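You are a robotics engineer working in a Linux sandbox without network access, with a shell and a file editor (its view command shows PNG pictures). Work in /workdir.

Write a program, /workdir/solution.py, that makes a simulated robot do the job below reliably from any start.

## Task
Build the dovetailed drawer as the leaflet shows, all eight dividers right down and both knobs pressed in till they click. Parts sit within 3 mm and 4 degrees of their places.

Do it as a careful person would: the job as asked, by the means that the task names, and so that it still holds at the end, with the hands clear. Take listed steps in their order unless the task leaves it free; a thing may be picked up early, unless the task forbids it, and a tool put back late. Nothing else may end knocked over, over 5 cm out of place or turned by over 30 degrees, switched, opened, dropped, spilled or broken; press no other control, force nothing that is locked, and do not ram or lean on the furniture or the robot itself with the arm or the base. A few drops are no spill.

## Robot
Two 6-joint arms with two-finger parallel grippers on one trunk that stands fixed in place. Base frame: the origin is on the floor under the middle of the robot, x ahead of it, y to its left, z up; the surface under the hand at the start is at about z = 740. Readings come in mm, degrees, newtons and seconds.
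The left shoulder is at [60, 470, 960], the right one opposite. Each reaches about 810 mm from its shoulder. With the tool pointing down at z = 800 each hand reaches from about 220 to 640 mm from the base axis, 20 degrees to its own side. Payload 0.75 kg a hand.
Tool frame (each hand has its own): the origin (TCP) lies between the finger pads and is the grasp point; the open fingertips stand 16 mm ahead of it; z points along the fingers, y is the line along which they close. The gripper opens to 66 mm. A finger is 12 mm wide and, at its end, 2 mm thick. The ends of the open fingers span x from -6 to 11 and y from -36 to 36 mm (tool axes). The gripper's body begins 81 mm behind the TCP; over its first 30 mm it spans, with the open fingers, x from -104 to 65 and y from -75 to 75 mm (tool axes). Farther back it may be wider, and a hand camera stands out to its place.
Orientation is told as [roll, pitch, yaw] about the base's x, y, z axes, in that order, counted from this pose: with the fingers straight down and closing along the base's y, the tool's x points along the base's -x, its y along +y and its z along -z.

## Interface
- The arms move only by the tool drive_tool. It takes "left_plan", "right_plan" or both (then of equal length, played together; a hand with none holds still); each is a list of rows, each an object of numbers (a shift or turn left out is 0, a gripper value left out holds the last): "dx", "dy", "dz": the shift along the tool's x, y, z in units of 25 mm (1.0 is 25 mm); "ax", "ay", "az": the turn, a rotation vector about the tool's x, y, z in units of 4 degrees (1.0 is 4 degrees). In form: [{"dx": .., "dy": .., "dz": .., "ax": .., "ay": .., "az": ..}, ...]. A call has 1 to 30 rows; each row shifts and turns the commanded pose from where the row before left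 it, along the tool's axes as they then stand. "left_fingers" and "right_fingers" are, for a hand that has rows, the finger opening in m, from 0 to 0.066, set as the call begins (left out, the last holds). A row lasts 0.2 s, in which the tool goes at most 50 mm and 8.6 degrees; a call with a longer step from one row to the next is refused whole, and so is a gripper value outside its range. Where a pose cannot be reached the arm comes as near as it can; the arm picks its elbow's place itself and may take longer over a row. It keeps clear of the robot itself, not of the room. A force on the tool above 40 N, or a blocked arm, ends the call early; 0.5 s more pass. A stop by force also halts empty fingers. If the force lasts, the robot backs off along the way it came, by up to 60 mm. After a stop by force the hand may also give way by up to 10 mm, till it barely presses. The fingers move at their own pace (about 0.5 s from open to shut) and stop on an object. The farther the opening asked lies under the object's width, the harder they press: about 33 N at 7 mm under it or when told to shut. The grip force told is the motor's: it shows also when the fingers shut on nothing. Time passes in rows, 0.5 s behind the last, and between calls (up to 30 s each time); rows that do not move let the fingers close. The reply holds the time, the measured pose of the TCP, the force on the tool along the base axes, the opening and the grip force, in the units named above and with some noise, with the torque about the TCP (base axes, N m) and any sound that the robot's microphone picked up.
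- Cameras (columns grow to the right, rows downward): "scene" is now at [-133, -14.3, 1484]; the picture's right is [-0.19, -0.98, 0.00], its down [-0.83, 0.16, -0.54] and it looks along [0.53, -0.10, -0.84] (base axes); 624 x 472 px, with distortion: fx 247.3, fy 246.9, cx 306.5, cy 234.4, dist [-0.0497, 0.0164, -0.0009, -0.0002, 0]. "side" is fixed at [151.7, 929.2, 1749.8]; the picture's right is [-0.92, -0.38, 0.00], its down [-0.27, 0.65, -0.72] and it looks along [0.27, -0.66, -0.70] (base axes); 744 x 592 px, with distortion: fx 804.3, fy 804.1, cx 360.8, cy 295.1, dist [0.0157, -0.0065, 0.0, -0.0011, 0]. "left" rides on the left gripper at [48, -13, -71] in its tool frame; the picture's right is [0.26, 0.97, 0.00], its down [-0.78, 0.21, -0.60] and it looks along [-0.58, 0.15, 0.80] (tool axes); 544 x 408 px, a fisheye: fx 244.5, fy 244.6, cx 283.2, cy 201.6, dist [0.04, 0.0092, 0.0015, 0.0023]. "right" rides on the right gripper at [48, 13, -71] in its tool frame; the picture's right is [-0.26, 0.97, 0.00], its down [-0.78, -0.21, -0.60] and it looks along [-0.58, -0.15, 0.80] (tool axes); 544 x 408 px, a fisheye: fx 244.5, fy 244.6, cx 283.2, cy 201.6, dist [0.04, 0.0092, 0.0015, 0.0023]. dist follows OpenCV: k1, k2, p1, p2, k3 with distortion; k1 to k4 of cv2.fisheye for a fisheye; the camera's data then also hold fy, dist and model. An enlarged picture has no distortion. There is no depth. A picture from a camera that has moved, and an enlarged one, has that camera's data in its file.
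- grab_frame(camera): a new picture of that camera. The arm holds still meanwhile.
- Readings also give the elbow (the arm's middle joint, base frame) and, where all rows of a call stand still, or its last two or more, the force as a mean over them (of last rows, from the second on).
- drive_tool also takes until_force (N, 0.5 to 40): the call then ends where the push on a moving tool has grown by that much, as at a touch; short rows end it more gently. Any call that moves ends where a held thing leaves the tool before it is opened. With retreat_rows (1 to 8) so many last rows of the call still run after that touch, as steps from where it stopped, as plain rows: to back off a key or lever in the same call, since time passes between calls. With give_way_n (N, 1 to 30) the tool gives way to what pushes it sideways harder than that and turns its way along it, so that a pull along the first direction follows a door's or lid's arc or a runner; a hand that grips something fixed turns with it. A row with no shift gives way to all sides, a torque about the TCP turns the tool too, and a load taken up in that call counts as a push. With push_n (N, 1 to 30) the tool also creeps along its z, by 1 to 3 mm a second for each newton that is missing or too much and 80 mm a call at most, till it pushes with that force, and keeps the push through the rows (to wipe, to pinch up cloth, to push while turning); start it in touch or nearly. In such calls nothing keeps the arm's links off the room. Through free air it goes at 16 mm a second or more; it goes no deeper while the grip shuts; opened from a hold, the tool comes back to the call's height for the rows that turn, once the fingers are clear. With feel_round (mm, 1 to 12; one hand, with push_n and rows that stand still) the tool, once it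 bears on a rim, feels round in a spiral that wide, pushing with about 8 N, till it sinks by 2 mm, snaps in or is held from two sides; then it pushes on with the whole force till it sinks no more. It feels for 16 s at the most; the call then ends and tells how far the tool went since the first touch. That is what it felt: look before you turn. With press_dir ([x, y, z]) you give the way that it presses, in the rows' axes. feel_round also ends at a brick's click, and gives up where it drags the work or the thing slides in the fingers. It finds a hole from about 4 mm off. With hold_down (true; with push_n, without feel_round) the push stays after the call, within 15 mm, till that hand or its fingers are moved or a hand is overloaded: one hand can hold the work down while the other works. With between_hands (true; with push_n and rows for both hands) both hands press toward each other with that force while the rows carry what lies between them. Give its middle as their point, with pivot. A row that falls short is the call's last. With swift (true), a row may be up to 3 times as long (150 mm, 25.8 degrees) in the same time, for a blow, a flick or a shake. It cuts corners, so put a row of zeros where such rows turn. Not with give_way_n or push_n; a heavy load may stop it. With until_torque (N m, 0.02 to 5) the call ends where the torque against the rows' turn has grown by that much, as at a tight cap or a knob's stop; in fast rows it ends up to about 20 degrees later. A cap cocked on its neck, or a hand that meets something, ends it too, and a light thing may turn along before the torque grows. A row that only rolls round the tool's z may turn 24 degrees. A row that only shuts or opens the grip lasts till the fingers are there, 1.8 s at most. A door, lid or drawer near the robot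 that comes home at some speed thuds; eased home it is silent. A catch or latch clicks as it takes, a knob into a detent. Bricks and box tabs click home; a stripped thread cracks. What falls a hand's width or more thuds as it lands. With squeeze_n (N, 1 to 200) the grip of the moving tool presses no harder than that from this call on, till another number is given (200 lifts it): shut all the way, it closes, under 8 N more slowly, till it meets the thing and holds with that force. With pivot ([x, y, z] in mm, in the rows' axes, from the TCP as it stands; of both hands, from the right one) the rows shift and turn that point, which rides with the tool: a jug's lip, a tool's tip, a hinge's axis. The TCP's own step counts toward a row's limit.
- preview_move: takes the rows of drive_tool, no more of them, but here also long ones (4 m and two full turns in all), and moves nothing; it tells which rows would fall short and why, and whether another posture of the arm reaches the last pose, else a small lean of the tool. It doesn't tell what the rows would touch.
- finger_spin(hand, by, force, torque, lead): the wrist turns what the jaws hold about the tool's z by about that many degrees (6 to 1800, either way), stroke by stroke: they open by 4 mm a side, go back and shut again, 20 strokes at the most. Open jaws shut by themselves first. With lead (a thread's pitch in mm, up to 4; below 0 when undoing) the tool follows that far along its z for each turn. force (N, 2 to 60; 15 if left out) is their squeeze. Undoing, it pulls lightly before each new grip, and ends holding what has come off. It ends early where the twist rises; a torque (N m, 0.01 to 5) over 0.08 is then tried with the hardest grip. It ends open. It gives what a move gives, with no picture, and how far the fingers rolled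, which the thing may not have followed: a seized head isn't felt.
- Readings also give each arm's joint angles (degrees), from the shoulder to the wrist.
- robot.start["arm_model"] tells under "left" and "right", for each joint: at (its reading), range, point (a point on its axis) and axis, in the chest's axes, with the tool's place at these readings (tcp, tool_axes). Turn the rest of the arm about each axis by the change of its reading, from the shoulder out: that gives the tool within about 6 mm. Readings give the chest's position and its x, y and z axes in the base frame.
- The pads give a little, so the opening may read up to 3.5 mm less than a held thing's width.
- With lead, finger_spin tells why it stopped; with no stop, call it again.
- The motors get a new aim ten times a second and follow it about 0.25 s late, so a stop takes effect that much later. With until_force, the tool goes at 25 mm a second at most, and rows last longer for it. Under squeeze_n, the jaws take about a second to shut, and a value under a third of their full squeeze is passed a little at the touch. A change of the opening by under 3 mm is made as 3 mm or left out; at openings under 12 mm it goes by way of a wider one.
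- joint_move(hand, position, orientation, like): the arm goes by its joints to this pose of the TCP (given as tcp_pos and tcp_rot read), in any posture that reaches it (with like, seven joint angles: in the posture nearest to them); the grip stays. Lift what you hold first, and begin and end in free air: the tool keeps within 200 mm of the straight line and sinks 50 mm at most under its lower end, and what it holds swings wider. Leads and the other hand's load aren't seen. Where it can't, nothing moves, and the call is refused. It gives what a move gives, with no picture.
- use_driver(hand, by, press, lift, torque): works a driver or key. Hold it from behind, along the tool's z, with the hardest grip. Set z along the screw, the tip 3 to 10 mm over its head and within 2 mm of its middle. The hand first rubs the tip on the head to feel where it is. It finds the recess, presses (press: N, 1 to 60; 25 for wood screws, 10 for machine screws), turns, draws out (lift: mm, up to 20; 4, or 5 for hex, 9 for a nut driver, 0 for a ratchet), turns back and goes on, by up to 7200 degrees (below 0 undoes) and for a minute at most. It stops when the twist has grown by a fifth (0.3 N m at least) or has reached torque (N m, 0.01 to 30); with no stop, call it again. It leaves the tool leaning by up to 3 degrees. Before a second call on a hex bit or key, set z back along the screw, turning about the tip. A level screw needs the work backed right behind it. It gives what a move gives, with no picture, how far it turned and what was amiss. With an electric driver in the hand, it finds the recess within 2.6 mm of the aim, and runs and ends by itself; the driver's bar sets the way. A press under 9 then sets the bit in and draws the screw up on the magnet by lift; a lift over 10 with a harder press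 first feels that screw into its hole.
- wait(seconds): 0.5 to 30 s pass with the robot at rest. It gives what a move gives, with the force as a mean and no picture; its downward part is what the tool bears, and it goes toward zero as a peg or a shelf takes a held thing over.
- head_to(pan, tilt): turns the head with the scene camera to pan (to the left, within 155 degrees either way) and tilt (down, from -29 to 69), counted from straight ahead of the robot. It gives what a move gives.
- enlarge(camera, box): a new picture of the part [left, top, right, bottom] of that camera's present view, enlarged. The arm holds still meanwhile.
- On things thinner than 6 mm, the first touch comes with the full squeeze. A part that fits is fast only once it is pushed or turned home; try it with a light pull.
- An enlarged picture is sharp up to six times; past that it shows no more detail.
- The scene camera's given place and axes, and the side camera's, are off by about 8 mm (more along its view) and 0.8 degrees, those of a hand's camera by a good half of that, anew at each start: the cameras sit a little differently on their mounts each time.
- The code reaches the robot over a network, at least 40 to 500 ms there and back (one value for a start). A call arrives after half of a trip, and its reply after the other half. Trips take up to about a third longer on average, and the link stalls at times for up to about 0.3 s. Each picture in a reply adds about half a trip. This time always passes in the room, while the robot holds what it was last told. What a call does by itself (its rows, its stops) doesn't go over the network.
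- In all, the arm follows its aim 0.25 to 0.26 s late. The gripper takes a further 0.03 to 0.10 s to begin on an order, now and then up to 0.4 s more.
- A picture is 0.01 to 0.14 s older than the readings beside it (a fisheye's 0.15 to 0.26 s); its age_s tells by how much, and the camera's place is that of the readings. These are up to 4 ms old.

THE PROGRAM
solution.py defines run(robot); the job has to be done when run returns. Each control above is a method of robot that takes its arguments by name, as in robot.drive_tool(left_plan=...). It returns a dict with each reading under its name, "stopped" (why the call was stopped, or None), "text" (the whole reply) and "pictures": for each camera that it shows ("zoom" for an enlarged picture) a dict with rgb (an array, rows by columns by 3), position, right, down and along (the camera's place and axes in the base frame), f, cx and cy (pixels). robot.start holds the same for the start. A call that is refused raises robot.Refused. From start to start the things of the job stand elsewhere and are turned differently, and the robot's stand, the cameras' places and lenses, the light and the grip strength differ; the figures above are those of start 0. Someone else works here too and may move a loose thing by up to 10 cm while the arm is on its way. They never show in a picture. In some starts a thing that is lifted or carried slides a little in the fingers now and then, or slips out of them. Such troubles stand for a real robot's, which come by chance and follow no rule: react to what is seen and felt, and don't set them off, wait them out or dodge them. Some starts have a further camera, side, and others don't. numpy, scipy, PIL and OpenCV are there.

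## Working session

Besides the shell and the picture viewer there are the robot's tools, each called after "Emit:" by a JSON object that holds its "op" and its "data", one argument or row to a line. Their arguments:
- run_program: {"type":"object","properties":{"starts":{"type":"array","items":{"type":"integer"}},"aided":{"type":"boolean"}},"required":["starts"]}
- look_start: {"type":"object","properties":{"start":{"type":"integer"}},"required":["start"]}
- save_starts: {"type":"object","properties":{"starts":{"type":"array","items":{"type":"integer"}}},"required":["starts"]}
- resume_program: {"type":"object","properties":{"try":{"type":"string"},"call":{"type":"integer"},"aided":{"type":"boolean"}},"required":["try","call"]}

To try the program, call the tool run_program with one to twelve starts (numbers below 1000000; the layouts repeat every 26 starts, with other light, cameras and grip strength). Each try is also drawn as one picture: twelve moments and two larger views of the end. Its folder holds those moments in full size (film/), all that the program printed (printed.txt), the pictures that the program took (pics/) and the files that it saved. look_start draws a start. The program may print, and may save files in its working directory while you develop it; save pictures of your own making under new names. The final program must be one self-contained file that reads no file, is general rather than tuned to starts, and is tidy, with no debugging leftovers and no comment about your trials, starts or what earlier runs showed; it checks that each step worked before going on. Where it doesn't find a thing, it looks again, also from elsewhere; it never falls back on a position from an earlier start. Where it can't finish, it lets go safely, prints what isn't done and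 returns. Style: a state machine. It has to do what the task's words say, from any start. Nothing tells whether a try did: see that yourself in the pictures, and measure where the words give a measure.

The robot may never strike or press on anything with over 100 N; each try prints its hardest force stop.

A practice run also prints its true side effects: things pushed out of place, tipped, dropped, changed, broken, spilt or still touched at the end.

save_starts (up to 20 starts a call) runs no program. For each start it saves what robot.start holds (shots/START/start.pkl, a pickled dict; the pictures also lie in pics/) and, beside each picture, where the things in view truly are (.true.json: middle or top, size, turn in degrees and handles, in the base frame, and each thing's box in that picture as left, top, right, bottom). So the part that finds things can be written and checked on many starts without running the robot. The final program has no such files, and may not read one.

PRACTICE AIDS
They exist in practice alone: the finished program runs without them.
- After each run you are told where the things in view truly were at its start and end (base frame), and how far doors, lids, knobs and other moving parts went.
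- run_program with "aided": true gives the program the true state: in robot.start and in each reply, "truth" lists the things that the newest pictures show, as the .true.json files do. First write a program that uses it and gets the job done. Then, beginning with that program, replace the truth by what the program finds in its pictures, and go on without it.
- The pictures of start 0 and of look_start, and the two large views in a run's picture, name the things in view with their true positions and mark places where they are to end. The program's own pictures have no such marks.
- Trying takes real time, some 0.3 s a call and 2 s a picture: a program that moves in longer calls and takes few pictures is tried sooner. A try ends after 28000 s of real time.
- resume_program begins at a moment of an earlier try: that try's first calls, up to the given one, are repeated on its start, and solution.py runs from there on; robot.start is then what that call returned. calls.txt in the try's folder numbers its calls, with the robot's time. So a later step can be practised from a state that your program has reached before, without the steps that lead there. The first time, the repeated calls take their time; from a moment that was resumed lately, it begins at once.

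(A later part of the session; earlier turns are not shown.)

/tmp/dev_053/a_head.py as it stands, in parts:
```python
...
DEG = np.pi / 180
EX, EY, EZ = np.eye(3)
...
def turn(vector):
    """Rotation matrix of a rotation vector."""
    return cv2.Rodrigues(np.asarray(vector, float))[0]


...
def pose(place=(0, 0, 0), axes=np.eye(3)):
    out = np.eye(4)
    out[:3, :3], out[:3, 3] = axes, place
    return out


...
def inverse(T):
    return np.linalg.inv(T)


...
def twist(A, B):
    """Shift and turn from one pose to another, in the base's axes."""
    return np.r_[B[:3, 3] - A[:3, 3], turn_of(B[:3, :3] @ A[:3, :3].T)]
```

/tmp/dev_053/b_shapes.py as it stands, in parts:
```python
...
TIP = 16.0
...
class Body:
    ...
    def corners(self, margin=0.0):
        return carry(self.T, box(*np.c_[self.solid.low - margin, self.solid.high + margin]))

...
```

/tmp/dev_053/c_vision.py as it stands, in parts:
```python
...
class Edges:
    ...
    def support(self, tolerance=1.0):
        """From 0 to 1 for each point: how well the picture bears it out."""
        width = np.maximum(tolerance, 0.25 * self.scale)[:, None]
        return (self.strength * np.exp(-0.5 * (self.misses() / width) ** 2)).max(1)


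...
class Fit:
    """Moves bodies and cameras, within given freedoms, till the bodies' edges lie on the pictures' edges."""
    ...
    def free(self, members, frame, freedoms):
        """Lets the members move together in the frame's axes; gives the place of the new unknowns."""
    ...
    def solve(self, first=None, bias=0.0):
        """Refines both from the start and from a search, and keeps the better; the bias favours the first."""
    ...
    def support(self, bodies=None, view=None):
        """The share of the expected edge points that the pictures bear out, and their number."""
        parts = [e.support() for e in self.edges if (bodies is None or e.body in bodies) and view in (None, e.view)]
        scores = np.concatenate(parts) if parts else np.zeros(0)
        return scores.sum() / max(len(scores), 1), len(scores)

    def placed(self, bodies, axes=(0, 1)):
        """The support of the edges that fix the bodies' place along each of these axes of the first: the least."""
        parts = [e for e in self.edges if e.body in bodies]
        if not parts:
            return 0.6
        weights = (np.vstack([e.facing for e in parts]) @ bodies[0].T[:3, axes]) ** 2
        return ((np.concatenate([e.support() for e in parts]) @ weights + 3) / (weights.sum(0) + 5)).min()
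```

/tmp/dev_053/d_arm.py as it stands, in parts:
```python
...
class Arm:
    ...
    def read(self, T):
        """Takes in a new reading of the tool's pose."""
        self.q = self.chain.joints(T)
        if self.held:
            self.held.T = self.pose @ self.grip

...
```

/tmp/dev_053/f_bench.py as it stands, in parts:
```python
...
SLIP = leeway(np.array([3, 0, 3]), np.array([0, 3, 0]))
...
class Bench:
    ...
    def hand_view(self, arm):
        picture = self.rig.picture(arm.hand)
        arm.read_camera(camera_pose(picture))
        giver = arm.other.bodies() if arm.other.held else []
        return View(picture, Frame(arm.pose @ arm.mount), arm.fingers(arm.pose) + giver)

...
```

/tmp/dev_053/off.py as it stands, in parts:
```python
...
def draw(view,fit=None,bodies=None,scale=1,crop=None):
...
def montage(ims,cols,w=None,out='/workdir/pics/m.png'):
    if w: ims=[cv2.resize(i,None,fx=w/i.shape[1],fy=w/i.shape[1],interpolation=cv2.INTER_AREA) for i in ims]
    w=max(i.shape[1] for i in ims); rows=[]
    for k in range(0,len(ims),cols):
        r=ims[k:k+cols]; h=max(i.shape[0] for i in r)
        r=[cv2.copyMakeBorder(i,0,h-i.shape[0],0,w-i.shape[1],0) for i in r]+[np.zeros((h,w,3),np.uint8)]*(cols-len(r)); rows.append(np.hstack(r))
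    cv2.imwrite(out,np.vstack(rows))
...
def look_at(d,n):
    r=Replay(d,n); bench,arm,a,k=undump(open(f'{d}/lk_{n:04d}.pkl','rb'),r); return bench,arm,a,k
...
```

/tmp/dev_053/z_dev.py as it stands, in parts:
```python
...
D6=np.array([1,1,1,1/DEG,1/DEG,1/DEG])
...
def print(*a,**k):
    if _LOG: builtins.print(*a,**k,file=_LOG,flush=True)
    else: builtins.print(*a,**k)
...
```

```bash
cd /workdir; cat dev/z_dev.py; cat /tmp/x.py; cat /tmp/l1.py; cat dev/rs.sh; grep -v "^  move" runs/053_start135/log.txt | sed -n '/^ *55[0-9]\|^ *56[0-9]/,+0p' | head -30
```

```text
# ================================================================ dev harness
import pickle,time,io,os,traceback
np.set_printoptions(precision=1,suppress=True,linewidth=200,floatmode='fixed',sign=' ')
D6=np.array([1,1,1,1/DEG,1/DEG,1/DEG])
class Proxy:
    def __init__(s,robot,n): s.r,s.n,s.start,s.Refused=robot,n,robot.start,robot.Refused
    def __getattr__(s,k):
        f=getattr(s.r,k)
        def g(**a):
            s.n+=1; r=f(**a)
            if r.get('stopped'): print('   STOP',s.n,r['stopped'])
            for key in r:
                if key not in s.r.start and key not in ('stopped','text','pictures','truth') and 'mean' not in key and 'allow a turn' not in key and k not in ('grab_frame','enlarge'): print('   NOTE',s.n,key,str(r[key])[:200])
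            return r
        return g
import builtins
_LOG=open('log.txt','w') if __name__!='__main__' and 'load' not in globals() else None
def print(*a,**k):
    if _LOG: builtins.print(*a,**k,file=_LOG,flush=True)
    else: builtins.print(*a,**k)
def _shared():
    d={('solid',k):v for k,v in SOLIDS.items()}
    d.update({('cls',k):v for k,v in globals().items() if isinstance(v,type) and v.__module__==__name__})
    d.update({('f',k):v for k,v in FINGERS.items()}); d.update({('palm',0):PALM,('link',0):LINK,('deck',0):DECK})
    return d
def dump(state,robot,name):
    ids={id(v):k for k,v in _shared().items()}; ids[id(robot)]=('robot',0)
    class P(pickle.Pickler):
        def persistent_id(s,o):
            if isinstance(o,np.ndarray) and o.ndim==3 and o.size>1e5: return ('big',0)
            return ids.get(id(o))
    with open(name,'wb') as f: P(f).dump(state)
def undump(f,robot):
    d=_shared(); d['robot',0]=robot; d['big',0]=None
    class U(pickle.Unpickler):
        def persistent_load(s,k): return d[tuple(k)]
    return U(f).load()
def draw(view,fit):
    im=np.clip(view.rgb,0,255).astype(np.uint8)[:,:,::-1].copy()
    for e in fit.edges:
        if e.view is view:
            for (u,v),s in zip(view.pixels(e.points()),e.support()):
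                cv2.circle(im,(int(u*16),int(v*16)),12,(0,255,0) if s>.5 else (255,255,0) if s>.2 else (0,0,255),-1,cv2.LINE_AA,4)
    return im
CUR={}
def status():
    b=CUR.get('b'); o=''
    try:
        if b.arm and b.arm.held: o=' off '+str(b.offset()*D6)
    except Exception: pass
    return o
_look=Bench.look
def look(self,arm,*a,**k):
    T0,G0,t=arm.pose,arm.grip,time.time(); n=self.rig.robot.n
    if DUMP_LOOKS: dump((self,arm,a,k),self.rig.robot,f'lk_{n:04d}.pkl')
    try: fit=_look(self,arm,*a,**k)
    except Trouble as e: print('  look',n,'FAILED',e); raise
    part=CUR['b'].jobs[0].part if CUR['b'].jobs else None
    print('  look',n,'corr',twist(T0,arm.pose)*D6,'sup',' '.join('%.2f'%fit.support(view=v)[0] for v in fit.views),*(['part %.2f/%d'%fit.support([part]),'pl %.2f'%fit.placed([part]),'foc %.2f'%fit.placed([b for b in (a[0] if a else ()) if b is not arm.held])] if part else []),*(['grip',twist(np.eye(4),arm.grip@inverse(G0))*D6] if arm.held else []),status(),'%.0fs'%(time.time()-t))
    with open('groups.txt','a') as f: f.write(repr((n,[(g[0].kind,round(float(fit.support(g)[0]),2),fit.support(g)[1]) for g in self.groups if fit.support(g)[1]]))+'\n')
    ims=[draw(v,fit) for v in fit.views]; h=ims[0].shape[0]
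    cv2.imwrite(f'L_{n:04d}.jpg',np.hstack([cv2.resize(i,(i.shape[1]*h//i.shape[0],h),interpolation=cv2.INTER_AREA) for i in ims]),[1,88])
    return fit
Bench.look=look
_mend=Builder.mend_for
def mend_for(self,*a):
    m=_mend(self,*a); print('checked',self.job.name,self.offset()*D6,self.end_heights(),'slack %.1f'%self.bench.slack() if self.job.kind=='face' else '','->',m and m.__name__); return m
Builder.mend_for=mend_for
_follow=Arm.follow
def follow(self,path,*a,**k):
    q0=self.q
    try: _follow(self,path,*a,**k)
    finally:
        with open('moves.txt','a') as f: f.write(repr((self.rig.robot.n,self.hand,k.get('learning',.3)>0,self.held.kind if self.held else '',[np.round(v/DEG,3).tolist() for v in (q0,path[-1],self.q,self.chain.joints(self.aim),self.heading*DEG)]))+'\n')
        if VERBOSE: print('  move',self.rig.robot.n,self.hand[0],len(path),'miss',twist(self.calibration.tool(path[-1]),self.pose)*D6,'F',np.round(self.rig.reply[self.hand+'_contact_force']),'w',self.opening,status())
Arm.follow=follow
VERBOSE=True; DUMP_LOOKS=True; RESUME=None; STOP=lambda b,state:False; PATCH=lambda b,state:state
def run(robot):
    t=time.time()
    if RESUME:
        robot=Proxy(robot,RESUME[1]); state=undump(io.BytesIO(RESUME[0]),robot); b=state.__self__
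        CUR["b"]=b; state=PATCH(b,state)
    else:
        robot=Proxy(robot,0); b=Builder(robot); state=b.begin
    CUR['b']=b
    while state and not STOP(b,state):
        dump(state,robot,f'ck_{robot.n:04d}_{state.__name__}.pkl')
        print(f'[{robot.n}] {state.__name__}',b.jobs[0].name if b.jobs else '','t=%.0f real=%.0f'%(b.rig.reply['t'],time.time()-t))
        if state.__name__=='reach':
            g=b.job.grasp; print('  grasp',g.arm.hand,'tilt %.0f at %.0f open %.0f/%.0f cost %.1f'%(np.arcsin(g.hold[0,2])/DEG,carry(g.hold,(2.5,0,TIP))[0],g.opening,g.release,g.cost),'drop',g.drop,'top',g.from_top,'inner',(lambda S:(S[:3,3]-g.arm.chain.shoulder)@S[:3,0]*g.lead<0)(b.bench.seat(b.job.kind,b.job.place)@g.flip),'unseen',g.hold[0,0]*g.lead<0)
        try: state=b.step(state) if hasattr(b,'step') else state()
        except Exception:
            print(traceback.format_exc()[-900:]); builtins.print(traceback.format_exc()[-400:]); break
    print('END real %.0f'%(time.time()-t)); builtins.print('END real %.0f left %d'%(time.time()-t,len(b.jobs)),[(j.name,j.troubles) for j in b.done+b.jobs if j.troubles])
_step=Builder.step
def step(self,state):
    def f():
        try: return state()
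        except Trouble: raise
        except Exception: print('Error',traceback.format_exc()[-900:]); builtins.print(traceback.format_exc()[-400:]); raise
    class S:
        def __call__(s): return f()
        def __eq__(s,o): return state==o
    return _step(self,S())
Builder.step=step
DROPS=None
_lift=Builder.lift_out
def lift_out(self):
    j=self.job; arm=self.arm
    if DROPS and not j.troubles and not j.stopovers and DROPS(self):
        r=np.random.default_rng(int(abs(arm.pose[0,3])*1000)); h=r.uniform(25,75); T=lifted(arm.pose,h); arm.line(T,10,learning=0)
        v=r.normal(size=3)*(14,4,6)*DEG*min(1,h/60); s=r.normal(size=3)*(12,12,0)*(h>45); print('   DROP',j.name,'h %.0f'%h,v/DEG,s)
        arm.line(pose(s)@about(arm.held.centre(),arm.held.T[:3,:3]@v)@T,10,learning=0)
        arm.set_fingers(40); arm.set_fingers(0); raise Trouble('dropped on purpose')
    _lift(self)
Builder.lift_out=lift_out
_find=Fallen.find
def ffind(self,*a):
    s=_find(self,*a); p=self.part; print('   fallen',p.kind,'%.2f'%s,p.centre(),Rotation.from_matrix(p.T[:3,:3]).as_euler('ZYX',degrees=True))
    if _LOG and len(self.views)>1:
        fit=Fit(self.views,[p],self.others); fit.gather(4); [e.search(4) for e in fit.edges]; ims=[draw(v,fit) for v in self.views]; h=ims[0].shape[0]
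        cv2.imwrite(f'F_{CUR["b"].rig.robot.n:04d}.jpg',np.hstack([cv2.resize(i,(i.shape[1]*h//i.shape[0],h),interpolation=cv2.INTER_AREA) for i in ims]),[1,88])
    return s
Fallen.find=ffind
_de=Builder.look
def _lk(self):
    r=_de(self)
    if self.job.kind in('long','short'): print('     ends',self.divider_ends().ravel())
    return r
Builder.look=_lk

MOVES=None
def _shift(b,group,what):
    r=np.random.default_rng(int(abs(group[0].T[0,3])*1000)); a=r.uniform(0,2*np.pi); d=r.uniform(10,100); yaw=r.normal()*10
    T=pose((d*np.cos(a),d*np.sin(a),0))@about(group[0].T[:3,3],EZ*yaw*DEG)@group[0].T
    if T[0,3]>300: print('   MOVED',what,'%.0f at %.0f yaw %.0f'%(d,a/DEG,yaw)); put(group,T)
_pg=Builder.plan_grasp
def plan_grasp(self,parts):
    j=self.job
    if MOVES and not j.troubles and not j.stopovers and MOVES(self): _shift(self,self.bench.group_of(parts[0]),j.name)
    return _pg(self,parts)
Builder.plan_grasp=plan_grasp
_cal=Builder.calibrate
def calibrate(self):
    r=_cal(self)
    if MOVES and MOVES(self): _shift(self,self.bench.built,'bottom')
    return r
Builder.calibrate=calibrate
STOP=lambda b,s: b.rig.robot.n>2200
exec(open('/workdir/dev/off.py').read())
ims=[]
for d,n in (('runs/049_start114',634),):
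    b,arm,a,k=look_at(d,n); Fit.placed0=Fit.placed; Fit.placed=lambda s,x:1
    fit=b.look(arm,*a,**k); part=k["need"][0]; print(fit.placed0([part]),fit.support([part]),[ (round(float(fit.support([part],v)[0]),2),fit.support([part],v)[1]) for v in fit.views])
    parts=[e for e in fit.edges if e.body is part]; w=(np.vstack([e.facing for e in parts])@part.T[:3,:2])**2; print(w.sum(0),np.concatenate([e.support() for e in parts])@w)
    ims+=[draw(v,fit) for v in fit.views]
montage(ims,2,700)
#!/bin/bash
# rs.sh checkpoint.pkl [extra python file] : builds a solution.py that resumes from the checkpoint
cd /workdir; python - "$1" > /tmp/resume.py <<'P'
import sys,base64,zlib,os
f=sys.argv[1]; n=int(os.path.basename(f).split('_')[1])
print("import base64,zlib\nRESUME=(zlib.decompress(base64.b64decode(%r)),%d)"%(base64.b64encode(zlib.compress(open(f,'rb').read())),n))
P
dev/mk.sh z_dev.py /tmp/resume.py $2
```

```bash
cd /workdir; cat dev/c_vision.py
```

```text
# ---------------------------------------------------------------- pictures

class Frame:
    """A pose that a fit may move, such as a camera's; pictures taken from one place share it."""

    def __init__(self, T):
        self.T = T


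def camera_pose(picture):
    axes = np.array([picture["right"], picture["down"], picture["along"]]).T
    return pose(picture["position"], Rotation.from_matrix(axes).as_matrix())


class View:
    """One picture with its lens. Screens are bodies that may hide things, but are not looked for."""

    def __init__(self, picture, camera, screens=()):
        self.camera, self.screens = camera, list(screens)
        self.rgb = cv2.GaussianBlur(picture["rgb"].astype(np.float32), (0, 0), 0.6)
        self.height, self.width = self.rgb.shape[:2]
        self.focal = np.array([picture["f"], picture.get("fy", picture["f"])])
        self.centre = np.array([picture["cx"], picture["cy"]]) + PIXEL_SHIFT
        self.model, self.dist = picture.get("model"), picture.get("dist")
        self.chamfer, self.unexplained = None, 1

    def pixels(self, points):
        """Columns and rows of base-frame points; far outside the picture for what the lens can't see."""
        x, y, z = carry(inverse(self.camera.T), points).T
        k = self.dist
        if self.model == "fisheye":
            radius = np.hypot(x, y) + 1e-9
            angle = np.arctan2(radius, z)
            seen = angle < 66 * DEG
            scale = angle * np.polyval([k[3], k[2], k[1], k[0], 1], angle ** 2) / radius
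            x, y = x * scale, y * scale
        else:
            seen = np.hypot(x, y) < 2.5 * z
            x, y = x / np.where(seen, z, 1e3), y / np.where(seen, z, 1e3)
            if self.model == "radial":
                r2 = x * x + y * y
                gain = np.polyval([k[4], k[1], k[0], 1], r2)
                x, y = (x * gain + 2 * k[2] * x * y + k[3] * (r2 + 2 * x * x),
                        y * gain + k[2] * (r2 + 2 * y * y) + 2 * k[3] * x * y)
        return np.where(seen[:, None], np.c_[x, y] * self.focal + self.centre, -1e4)

    def slopes(self, points):
        """How the pixels move with the points: n x 2 x 3."""
        here = self.pixels(points)
        return np.stack([self.pixels(points + 0.01 * e) - here for e in np.eye(3)], axis=2).clip(-1, 1) * 100

    def inside(self, uv, margin=0):
        return ((uv >= margin) & (uv < np.array([self.width, self.height]) - 1 - margin)).all(-1)

    def colours(self, uv):
        """The picture at pixels given as rows x columns x 2."""
        uv = uv.astype(np.float32)
        return cv2.remap(self.rgb, uv[..., 0], uv[..., 1], cv2.INTER_LINEAR, borderMode=cv2.BORDER_REPLICATE)

    def overlook(self, bodies):
        """From now on, searches pass over the edges of these bodies."""
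        self.chamfer, self.unexplained = None, np.ones(self.rgb.shape[:2], np.uint8)
        for body in bodies:
            for u, v in Edges(self, body, bodies, 1).origin.round().astype(int).tolist():
                cv2.circle(self.unexplained, (u, v), 2, 0, -1)

    def edge_distances(self):
        """Pixels to the nearest edge, by its sort (outline, lit crease) and by the way that it faces."""
        if self.chamfer is None:
            smooth = cv2.GaussianBlur(self.rgb, (0, 0), 0.7)
            maps = []
            for feature, least in ((woodness(smooth), 0.03), (np.log(smooth.sum(2) + 60), 0.025)):
                gx, gy = (cv2.Sobel(feature, cv2.CV_32F, i, 1 - i) * 125 for i in (1, 0))
                found = cv2.Canny(gx.astype(np.int16), gy.astype(np.int16), least * 700, least * 1000, L2gradient=True)
                found = found * self.unexplained > 0
                facing = np.arctan2(-gy[found], -gx[found])
                for k in range(FACINGS):
                    blank = np.ones(found.shape, np.uint8)
                    blank[found] = np.abs(wrap(facing - k * 2 * np.pi / FACINGS)) > 22 * DEG
                    distance = cv2.distanceTransform(blank, cv2.DIST_L2, 3)
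                    distance[[0, -1]] = distance[:, [0, -1]] = 255
                    maps.append(np.minimum(distance, 255).astype(np.uint8))
            self.chamfer = np.array(maps)
        return self.chamfer

    def hits(self, bodies, points, grow=0.0):
        eye = self.camera.T[:3, 3]
        out = np.full(len(points), np.inf)
        for body in bodies:
            back = inverse(body.T)
            out = np.minimum(out, body.solid.first_hit(carry(back, eye), carry(back, points), grow))
        return out


PIXEL_SHIFT = -0.5
FACINGS = 16


def woodness(rgb):
    """Higher on every wood, pale or dark, than on the grey table and the robot."""
    rgb = rgb + 15
    return np.log(rgb[..., 0] / rgb[..., 2]) + 0.3 * np.log(rgb.sum(-1))


class Edges:
    """The points of a body's edges that a view should show, and the edges that it shows near them."""

    OUTLINE, LIT, OTHER = range(3)

    def __init__(self, view, body, others, spacing):
        self.view, self.body = view, body
        solid, axes, eye = body.solid, body.T[:3, :3], view.camera.T[:3, 3]
        sight = unit(carry(inverse(body.T), eye) - solid.point)
        facing1, facing2 = (sight * solid.normal1).sum(1), (sight * solid.normal2).sum(1)
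        bend = (solid.normal1 * solid.normal2).sum(1)
        outline = np.minimum(facing1, facing2) < 0
        crease = ((bend < 0.85) | (bend > 0.9999)) & (body.kind != "finger")
        keep = (np.maximum(facing1, facing2) > 0) & (outline | crease)
        points = carry(body.T, solid.point)
        uv = view.pixels(points)
        step = view.pixels(points + solid.along @ axes.T * 0.01) - uv
        length = np.linalg.norm(step, axis=1) * 100 * solid.STEP
        index = np.flatnonzero(keep & view.inside(uv, 4) & (solid.rank * spacing < length) & (length < 100))
        bodies = [body] + [b for b in others if b is not body]
        reach = np.linalg.norm(points[index] - eye, axis=1)
        index = index[(view.hits(bodies, points[index], -0.1) > 1 - 0.5 / reach)
                      & (view.hits(view.screens, points[index]) > 1)]

        # The normal points away from the face that is seen (of an outline) or lit (of a crease).
        up1, up2 = solid.normal1[index] @ axes[2], solid.normal2[index] @ axes[2]
        outline = outline[index]
        first = np.where(outline, facing1[index] > facing2[index], up1 >= up2)
        into = np.where(first[:, None], solid.into1[index], solid.into2[index]) @ axes.T
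        points, slopes = points[index], view.slopes(points[index])
        normal = unit(step[index][:, ::-1] * (1, -1))
        normal *= -np.sign(np.einsum("ni,nij,nj->n", normal, slopes, into) + 1e-9)[:, None]
        across = np.einsum("ni,nij->nj", normal, slopes)
        beyond = points + across * 3 / ((across ** 2).sum(1, keepdims=True) + 1e-9)
        clear = np.isinf(view.hits(bodies, beyond))
        lit = ~outline & ((np.abs(up1 - up2) > 0.5) | (bend[index] > 0.9999))
        self.sort = np.where(outline & clear, self.OUTLINE, np.where(lit, self.LIT, self.OTHER))
        self.local, self.normal, self.origin = solid.point[index], normal, uv[index]
        self.scale, self.facing = np.linalg.norm(across, axis=1), unit(across)

    def __len__(self):
        return len(self.local)

    def points(self):
        return carry(self.body.T, self.local)

    def search(self, radius):
        """Finds the four clearest edges across each point, within so many pixels."""
        steps = np.arange(-radius - 2, radius + 3)
        line = self.origin[:, None] + steps[:, None] * self.normal[:, None]
        tangent = self.normal[:, None, ::-1] * (1, -1)
        rgb = sum(self.view.colours(line + k * tangent) for k in (-1.5, 0, 1.5)) / 3
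        change = rgb[:, :-2] - rgb[:, 2:]
        size = np.linalg.norm(change, axis=2)
        level = np.linalg.norm(rgb[:, 1:-1], axis=2) + 60
        light = rgb.sum(2)
        wood = -light if self.body.kind == "finger" else woodness(rgb)
        agree = np.select([self.sort[:, None] == self.OUTLINE, self.sort[:, None] == self.LIT],
                          [wood[:, :-4] > wood[:, 4:], light[:, :-4] > light[:, 4:]], True)
        before, here, after = size[:, :-2], size[:, 1:-1], size[:, 2:]
        contrast = here / level[:, 1:-1]
        strength = contrast ** 2 / (contrast ** 2 + 0.08 ** 2) * np.where(agree, 1, 0.1)
        strength *= (here >= before) & (here > after) & self.view.inside(line[:, 2:-2], 1)
        offset = steps[2:-2] + 0.5 * (before - after) / (before - 2 * here + after - 1e-6)
        best = np.argsort(-strength, axis=1)[:, :4]
        self.strength = np.take_along_axis(strength, best, 1)
        self.offset = np.where(self.strength > 0, np.take_along_axis(offset, best, 1), 1e3)

    def misses(self):
        """Pixels from each point to each of the edges found across it."""
        return self.offset - ((self.view.pixels(self.points()) - self.origin) * self.normal).sum(1)[:, None]

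    def support(self, tolerance=1.0):
        """From 0 to 1 for each point: how well the picture bears it out."""
        width = np.maximum(tolerance, 0.25 * self.scale)[:, None]
        return (self.strength * np.exp(-0.5 * (self.misses() / width) ** 2)).max(1)


def leeway(shift=0.0, turn_deg=0.0):
    """Freedoms along and about three axes, each column as long as its likely size."""
    sizes = np.r_[np.ones(3) * shift, np.ones(3) * turn_deg * DEG]
    return np.diag(sizes)[:, sizes > 0]


class Fit:
    """Moves bodies and cameras, within given freedoms, till the bodies' edges lie on the pictures' edges."""

    def __init__(self, views, bodies, others=()):
        self.views, self.bodies = list(views), list(bodies)
        self.everything = self.bodies + [b for b in others if b not in self.bodies]
        self.groups, self.home, self.edges, self.frames = [], {}, [], []
        self.value, self.covariance = np.zeros(0), np.zeros((0, 0))

    def free(self, members, frame, freedoms):
        """Lets the members move together in the frame's axes; gives the place of the new unknowns."""
        columns = slice(len(self.value), len(self.value) + freedoms.shape[1])
        self.groups.append((list(members), frame.copy(), freedoms, columns))
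        self.value = np.r_[self.value, np.zeros(freedoms.shape[1])]
        for member in members:
            self.home.setdefault(member, member.T)
        return columns

    def slide(self, members, shift, yaw_deg):
        """Lets the members move together on the table."""
        T = self.home.get(members[0], members[0].T)
        frame = flat(*T[:3, 3], yaw_of(T))
        return self.free(members, frame, leeway(np.r_[np.ones(2) * shift, 0], np.array([0, 0, yaw_deg])))

    def apply(self, value):
        """Groups that were named first carry those named later."""
        self.value, self.frames = value, []
        moved = {member: np.eye(4) for member in self.home}
        for members, frame, freedoms, columns in self.groups:
            twist = freedoms @ value[columns]
            motion = frame @ pose(twist[:3], turn(twist[3:])) @ inverse(frame)
            self.frames.append(moved[members[0]] @ frame @ pose(twist[:3]))
            for member in members:
                moved[member] = moved[member] @ motion
        for member, motion in moved.items():
            member.T = motion @ self.home[member]

    def undo(self):
        self.apply(np.zeros(len(self.value)))

    def motion(self, points, body, camera=None):
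        """How points of the body move against the camera with each freedom: n x 3 x freedoms."""
        out = np.zeros((len(points), 3, len(self.value)))
        for (members, _, freedoms, columns), frame in zip(self.groups, self.frames):
            sign = (body in members) - (camera in members)
            if sign:
                shifts, spins = frame[:3, :3] @ freedoms[:3], frame[:3, :3] @ freedoms[3:]
                swing = np.cross(spins.T, (points - frame[:3, 3])[:, None]).transpose(0, 2, 1)
                out[:, :, columns] = sign * (shifts + swing)
        return out

    def gather(self, spacing):
        self.apply(self.value)
        found = [Edges(view, body, self.everything, spacing) for view in self.views for body in self.bodies]
        self.edges = [e for e in found if len(e)]
        return bool(self.edges)

    def pixel_motion(self, edges):
        points = edges.points()
        return edges.view.slopes(points) @ self.motion(points, edges.body, edges.view.camera)

    def seek(self, count=3000, tolerances=(10, 6, 4, 2.5), first=None):
        """A coarse search over the whole of the freedoms (or of the first ones), by a swarm of guesses."""
        if not self.gather(9):
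            return self
        tables, stiffness = [], 0
        stride = 1 + sum(len(e) for e in self.edges) // 700
        for edges in self.edges:
            use = np.flatnonzero(edges.sort != Edges.OTHER)[::stride]
            layer = np.round(np.arctan2(edges.normal[use, 1], edges.normal[use, 0]) / (2 * np.pi) * FACINGS)
            J = self.pixel_motion(edges)[use, :, :first].astype(np.float32)
            if edges.body.kind == "finger":
                layer = (layer + FACINGS / 2) % FACINGS + FACINGS
            else:
                layer = layer % FACINGS + FACINGS * edges.sort[use]
            tables.append((edges.view, layer.astype(int), edges.origin[use], J))
            across = np.einsum("ni,nij->nj", edges.normal[use], J)
            stiffness = stiffness + across.T @ across
        total = max(1, sum(len(table[1]) for table in tables))
        dice, start = np.random.default_rng(0), self.value[:first]
        swarm = dice.normal(size=(count, len(start))) * dice.uniform(0.3, 1.5, (count, 1))
        swarm[0] = start
        for tolerance in tolerances:
            score = -0.003 * (swarm ** 2).sum(1) * total
            step = (swarm - start).astype(np.float32).T
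            for view, layer, origin, J in tables:
                u = (origin[:, :1] + 0.5 + J[:, 0] @ step).clip(0, view.width - 1).astype(int)
                v = (origin[:, 1:] + 0.5 + J[:, 1] @ step).clip(0, view.height - 1).astype(int)
                worth = np.maximum(0, 1 - np.arange(256, dtype=np.float32) / tolerance)
                score += worth[view.edge_distances()[layer[:, None], v, u]].sum(0)
            best = swarm[np.argsort(-score)[:40]]
            spread = np.linalg.inv(2 * np.eye(len(start)) + stiffness / total / (0.4 * tolerance) ** 2)
            noise = dice.normal(size=(count // 3, len(start))) @ np.linalg.cholesky(spread).T
            swarm = np.vstack([best, best[np.arange(len(noise)) % len(best)] + noise * dice.uniform(0.2, 1, (len(noise), 1))])
        self.apply(np.r_[swarm[0], self.value[len(start):]])
        return self

    def refine(self, widths=(6, 3, 1.5, 0.8)):
        """Pulls each point to the edges near it, with a reach (in pixels) that narrows step by step."""
        self.covariance = np.eye(len(self.value))
        for stage, width in enumerate(widths):
            if stage in (0, len(widths) - 2):
                if not self.gather(5):
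                    return self
                for edges in self.edges:
                    edges.search(int(2.5 * width + 3))
            rows = [np.einsum("ni,nij->nj", e.normal, self.pixel_motion(e)) for e in self.edges]
            for _ in range(5):
                normal, pull = np.eye(len(self.value)), -self.value
                for edges, J in zip(self.edges, rows):
                    reach = np.maximum(width, 0.2 * edges.scale)
                    miss = edges.misses()
                    odds = edges.strength * np.exp(-0.5 * (miss / reach[:, None]) ** 2)
                    odds /= odds.sum(1, keepdims=True) + 0.15
                    trust = np.where(edges.sort == Edges.OTHER, 0.15, 0.3) / reach ** 2
                    normal += (J.T * (trust * odds.sum(1))) @ J
                    pull += J.T @ (trust * (odds * miss).sum(1))
                self.apply(self.value + np.linalg.solve(normal, pull))
            self.covariance = np.linalg.inv(normal)
        return self

    def solve(self, first=None, bias=0.0):
        """Refines both from the start and from a search, and keeps the better; the bias favours the first."""
        results = []
        for search in (False, True):
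            self.undo()
            fit = self.seek(first=first).refine() if search else self.refine((3, 2, 1.2, 0.8))
            results.append((fit.support()[0] - 0.001 * self.value @ self.value - bias * search,
                            self.value, self.edges, self.covariance))
        _, value, self.edges, self.covariance = max(results, key=lambda result: result[0])
        self.apply(value)
        return self

    def support(self, bodies=None, view=None):
        """The share of the expected edge points that the pictures bear out, and their number."""
        parts = [e.support() for e in self.edges if (bodies is None or e.body in bodies) and view in (None, e.view)]
        scores = np.concatenate(parts) if parts else np.zeros(0)
        return scores.sum() / max(len(scores), 1), len(scores)

    def placed(self, bodies, axes=(0, 1)):
        """The support of the edges that fix the bodies' place along each of these axes of the first: the least."""
        parts = [e for e in self.edges if e.body in bodies]
        if not parts:
            return 0.6
        weights = (np.vstack([e.facing for e in parts]) @ bodies[0].T[:3, axes]) ** 2
        return ((np.concatenate([e.support() for e in parts]) @ weights + 3) / (weights.sum(0) + 5)).min()
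```

```bash
cd /workdir; grep -n "take short divider 4" runs/053_start135/log.txt; awk '/^\[561\]/{f=1} f{print; n++} n>40{exit}' runs/053_start135/log.txt | cut -c1-220; python /tmp/pf.py runs/053_start135 3 544 563 567 570 574; cat /tmp/pf.py
```

```text
563:[561] take short divider 4 t=1098 real=1848
592:[584] take short divider 4 t=1157 real=1963
[561] take short divider 4 t=1098 real=1848
  move 562 r 3 miss [ 1.2 -0.2  0.7  0.1 -0.3  0.0] F [ 2.0  2.0  5.0] w 24.2 
  look 562 corr [-0.0  0.1 -0.0 -0.1 -0.1  0.0] sup 0.71 part 0.57/157 pl 0.57 foc 0.60  2s
  move 564 r 8 miss [-0.2 -0.8 -0.1 -0.0  0.0 -0.3] F [ 0.0 -1.0  3.0] w 24.2 
  move 566 r 8 miss [-0.0 -0.2  0.1  0.2 -0.1  0.1] F [-2.0  0.0 -7.0] w 5.3  off [-370.5  -23.0   69.3   -0.0   -0.1   95.0]
  look 566 FAILED the short is not where it should be
short divider 4: the short is not where it should be
[567] recover short divider 4 t=1108 real=1862
  move 568 r 1 miss [ 0.2 -0.4  0.5  0.0 -0.1  0.0] F [ 8.0  3.0 -3.0] w 5.0  off [-370.5  -23.5   69.9   -0.1    0.0   95.0]
[569] bring short divider 4 t=1111 real=1865
   STOP 570 stopped in row 17 (right hand): the held thing left the tool; the commanded pose is now the measured one
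   NOTE 570 stopped in row 17 (right hand) the held thing left the tool; the commanded pose is now the measured one
  move 570 r 22 miss [  2.1 -36.2  -0.6   0.4  -0.3  -9.5] F [ 5.0  8.0  2.0] w 0.0  off [36.3  3.1 68.5  0.3  0.4 -9.5]
short divider 4: the right arm was stopped: stopped in row 17 (right hand): the held thing left the tool; the commanded pose is now the measured one
[570] recover short divider 4 t=1116 real=1881
  move 571 r 1 miss [ 0.3  1.7  3.1  0.2  0.2 -0.1] F [-6.0 -8.0 -2.0] w 0.0 
[572] survey short divider 4 t=1118 real=1886
  move 573 r 25 miss [ 0.0 -0.2 -0.1 -0.1 -0.1 -0.1] F [-7.0  3.0 -5.0] w 0.0 
[576] choose short divider 4 t=1124 real=1905
[576] search short divider 4 t=1124 real=1905
   fallen short 0.74 [ 406.4 -155.4  763.5] [-114.2   -0.1   17.7]
  move 579 r 19 miss [ 0.1 -0.1  0.2 -0.2  0.0 -0.0] F [-7.0 -9.0 -2.0] w 66.0 
  look 579 corr [ 0.6 -0.3  0.3  0.4 -0.0  0.1] sup 0.40 part 0.00/0 pl 0.60 foc 0.60  2s
   fallen short 0.62 [ 403.8 -154.6  767.0] [-113.8    0.4   17.8]
[580] choose short divider 4 t=1142 real=1941
[580] reach short divider 4 t=1142 real=1945
  grasp right tilt -5 at 20 open 28/20 cost 1.2 drop 0 top True inner True unseen False
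  move 581 r 14 miss [ 0.7  1.1  1.6  0.0 -0.1  0.2] F [ 7.0  9.0 -2.0] w 28.1 
  look 582 corr [ 0.2 -0.5 -0.2 -0.1 -0.1 -0.0] sup 0.52 0.60 part 0.72/231 pl 0.63 foc 0.63  5s
[584] take short divider 4 t=1157 real=1963
  move 585 r 4 miss [-0.2  0.1  1.3 -0.1  0.1 -0.0] F [-7.0 -8.0  2.0] w 28.1 
  look 585 corr [ 0.1  0.3  0.1 -0.0 -0.1  0.0] sup 0.48 part 0.69/171 pl 0.66 foc 0.60  2s
  move 587 r 9 miss [ 0.4  0.5 -1.1  0.1 -0.1 -0.0] F [-7.0 -6.0  4.0] w 28.1 
  move 589 r 8 miss [ 0.4  1.4 -2.1 -0.0  0.0 -0.0] F [-2.0 -2.0 -7.0] w 5.3  off [193.6 118.9  68.8  11.6  -0.5 -13.8]
  look 589 corr [-0.1  0.0 -0.2 -0.1 -0.0 -0.1] sup 0.57 part 0.77/133 pl 0.57 foc 0.60 grip [ 1.2 -0.1 -0.2 -0.1 -0.3  0.1]  off [193.2 119.6  68.8  11.6  -0.2 -13.9] 2s
[590] bring short divider 4 t=1168 real=1984
  move 591 r 13 miss [ 0.9 -0.3 -0.1 -0.3 -0.0  0.1] F [ -8.0 -18.0  -2.0] w 5.3  off [ 0.4  1.0 68.8  0.1 -0.3  0.1]
  look 591 corr [-0.3  0.7 -0.2  0.1  0.0 -0.1] sup 0.74 0.76 part 0.76/261 pl 0.59 foc 0.73 grip [-0.2  0.1  0.1  0.1  0.9 -0.0]  off [-0.1  0.2 68.2  0.2 -1.1 -0.1] 4s
     ends [  0.4   0.2  24.8   0.4   0.4  21.7]
[593] start_divider short divider 4 t=1173 real=1994
  move 594 r 6 miss [-0.2 -0.4  0.7  0.1  0.1 -0.0] F [ 8.0 16.0 -2.0] w 5.3  off [-12.2  -0.1  62.2  -0.1   7.1  -0.0]
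exec(open('/workdir/dev/off.py').read())
d=sys.argv[1]; P=pic_files(d); ns=[int(a) for a in sys.argv[4:]]
ims=[]
for n in ns:
    k=min(k for k in P if k>=n); im=cv2.imread(P[k]); cv2.putText(im,str(k),(5,20),0,.7,(0,255,0),2); ims.append(im)
montage(ims,int(sys.argv[2]),int(sys.argv[3]))
```

View /workdir/pics/m.png

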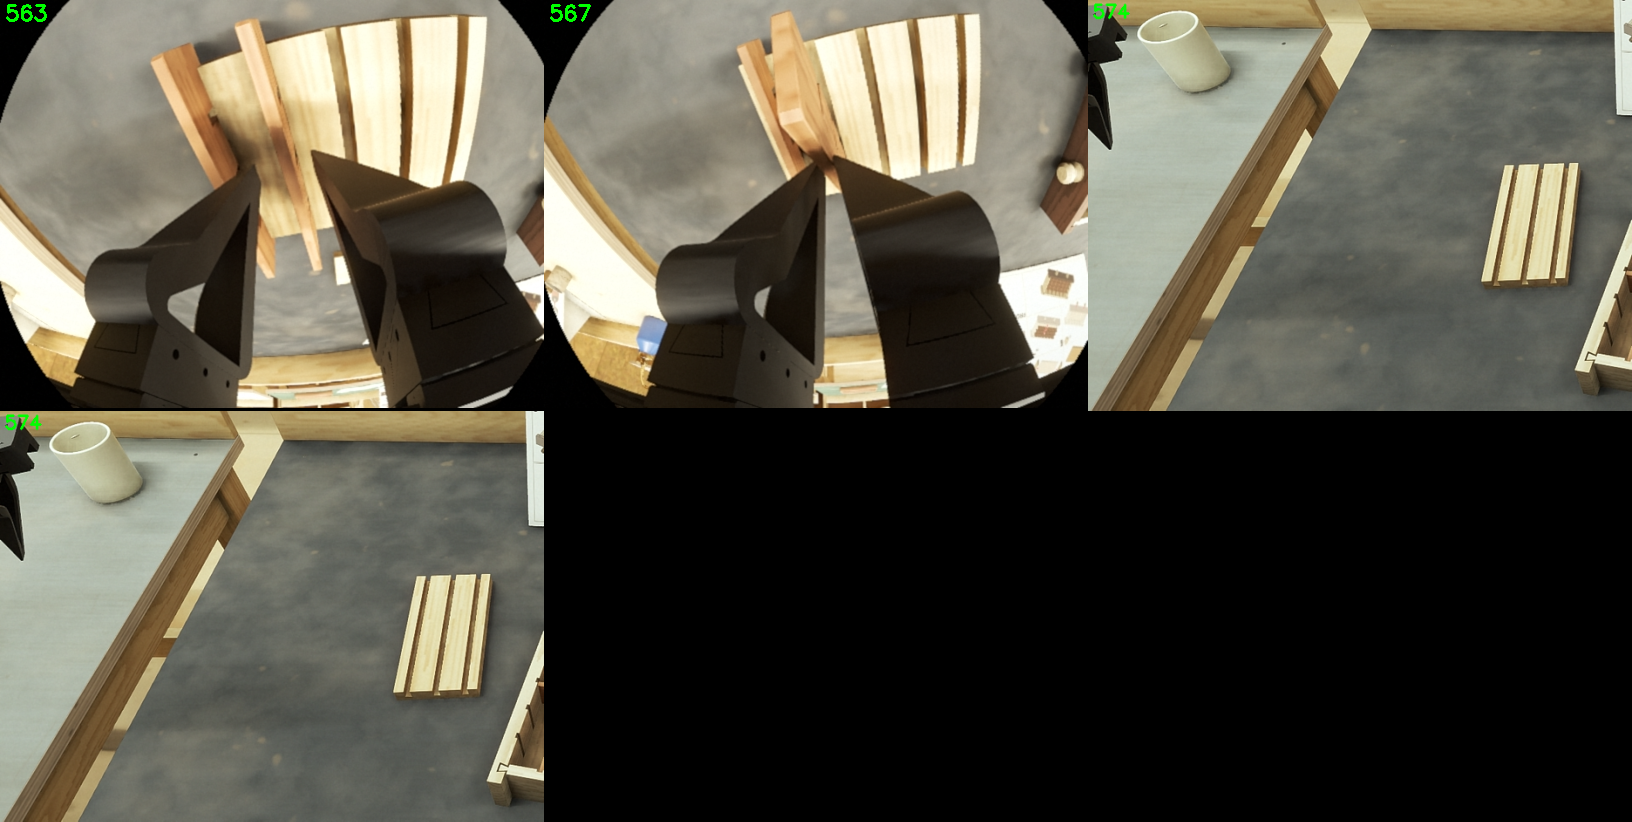

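```bash
cd /workdir; cat > /tmp/l2.py <<'E'
exec(open('/workdir/dev/off.py').read())
b,arm,a,k=look_at('runs/053_start135',566)
v=b.hand_view(arm); part=arm.held; start=part.T; pads=arm.pose@pose(EZ*(TIP-4))
print('grip',np.round(inverse(arm.grip)[:3],2))
ims=[]
for pitch in range(-90,91,15):
    t=time.time()
    part.T=pads@pose(axes=turn(EY*pitch*DEG))@inverse(pads)@start
    fit=Fit([v],[part],b.bodies); fit.free([part],pads,SLIP*2); fit.solve(bias=.02)
    d=twist(np.eye(4),inverse(pads)@part.T@inverse(start)@pads)
    print(pitch,'pl %.2f'%fit.placed([part]),'sup %.2f %d'%fit.support([part]),d*D6,'low %.0f'%part.corners()[:,2].min(),'%.1fs'%(time.time()-t))
    im=draw(v,fit,scale=2)[:400,300:700]; cv2.putText(im,str(pitch),(5,20),0,.7,(0,255,0),2); ims.append(im)
montage(ims,5)
E
python /tmp/l2.py
```

```text
grip [[ 1.00 -0.00 -0.09 18.40]
 [-0.00 -1.00 -0.00  0.00]
 [-0.09  0.00 -1.00 40.16]]
-90 pl 0.39 sup 0.38 110 [ -3.21  -0.00   0.52   0.00 -92.53   0.00] low 788 0.1s
-75 pl 0.20 sup 0.18 130 [  1.81  -0.00  -1.00  -0.00 -80.41   0.00] low 785 0.0s
-60 pl 0.21 sup 0.20 159 [  8.99  -0.00   2.36  -0.00 -75.60  -0.00] low 780 0.0s
-45 pl 0.19 sup 0.17 130 [ -1.89  -0.00   7.03  -0.00 -36.05  -0.00] low 783 0.0s
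-30 pl 0.21 sup 0.18 123 [ -5.57  -0.00   5.98  -0.00 -26.80  -0.00] low 791 0.0s
-15 pl 0.23 sup 0.20 127 [ -4.20  -0.00   9.46  -0.00 -20.47   0.00] low 792 0.0s
0 pl 0.15 sup 0.12 130 [-0.07 -0.00  3.58 -0.00  2.86 -0.00] low 812 0.0s
15 pl 0.21 sup 0.21 136 [-0.34 -0.00  4.33  0.00 17.27  0.00] low 789 0.0s
30 pl 0.26 sup 0.24 141 [-2.85 -0.00  9.67  0.00 31.32  0.00] low 766 0.0s
45 pl 0.33 sup 0.31 145 [ 1.35 -0.00 16.49  0.00 40.62  0.00] low 749 0.0s
60 pl 0.27 sup 0.25 142 [ 1.25 -0.00 16.93 -0.00 51.90  0.00] low 739 0.0s
75 pl 0.26 sup 0.22 133 [-0.44 -0.00 17.17 -0.00 62.02 -0.00] low 734 0.0s
90 pl 0.20 sup 0.19 205 [-0.99 -0.00 -0.50  0.00 89.42 -0.00] low 754 0.0s
```

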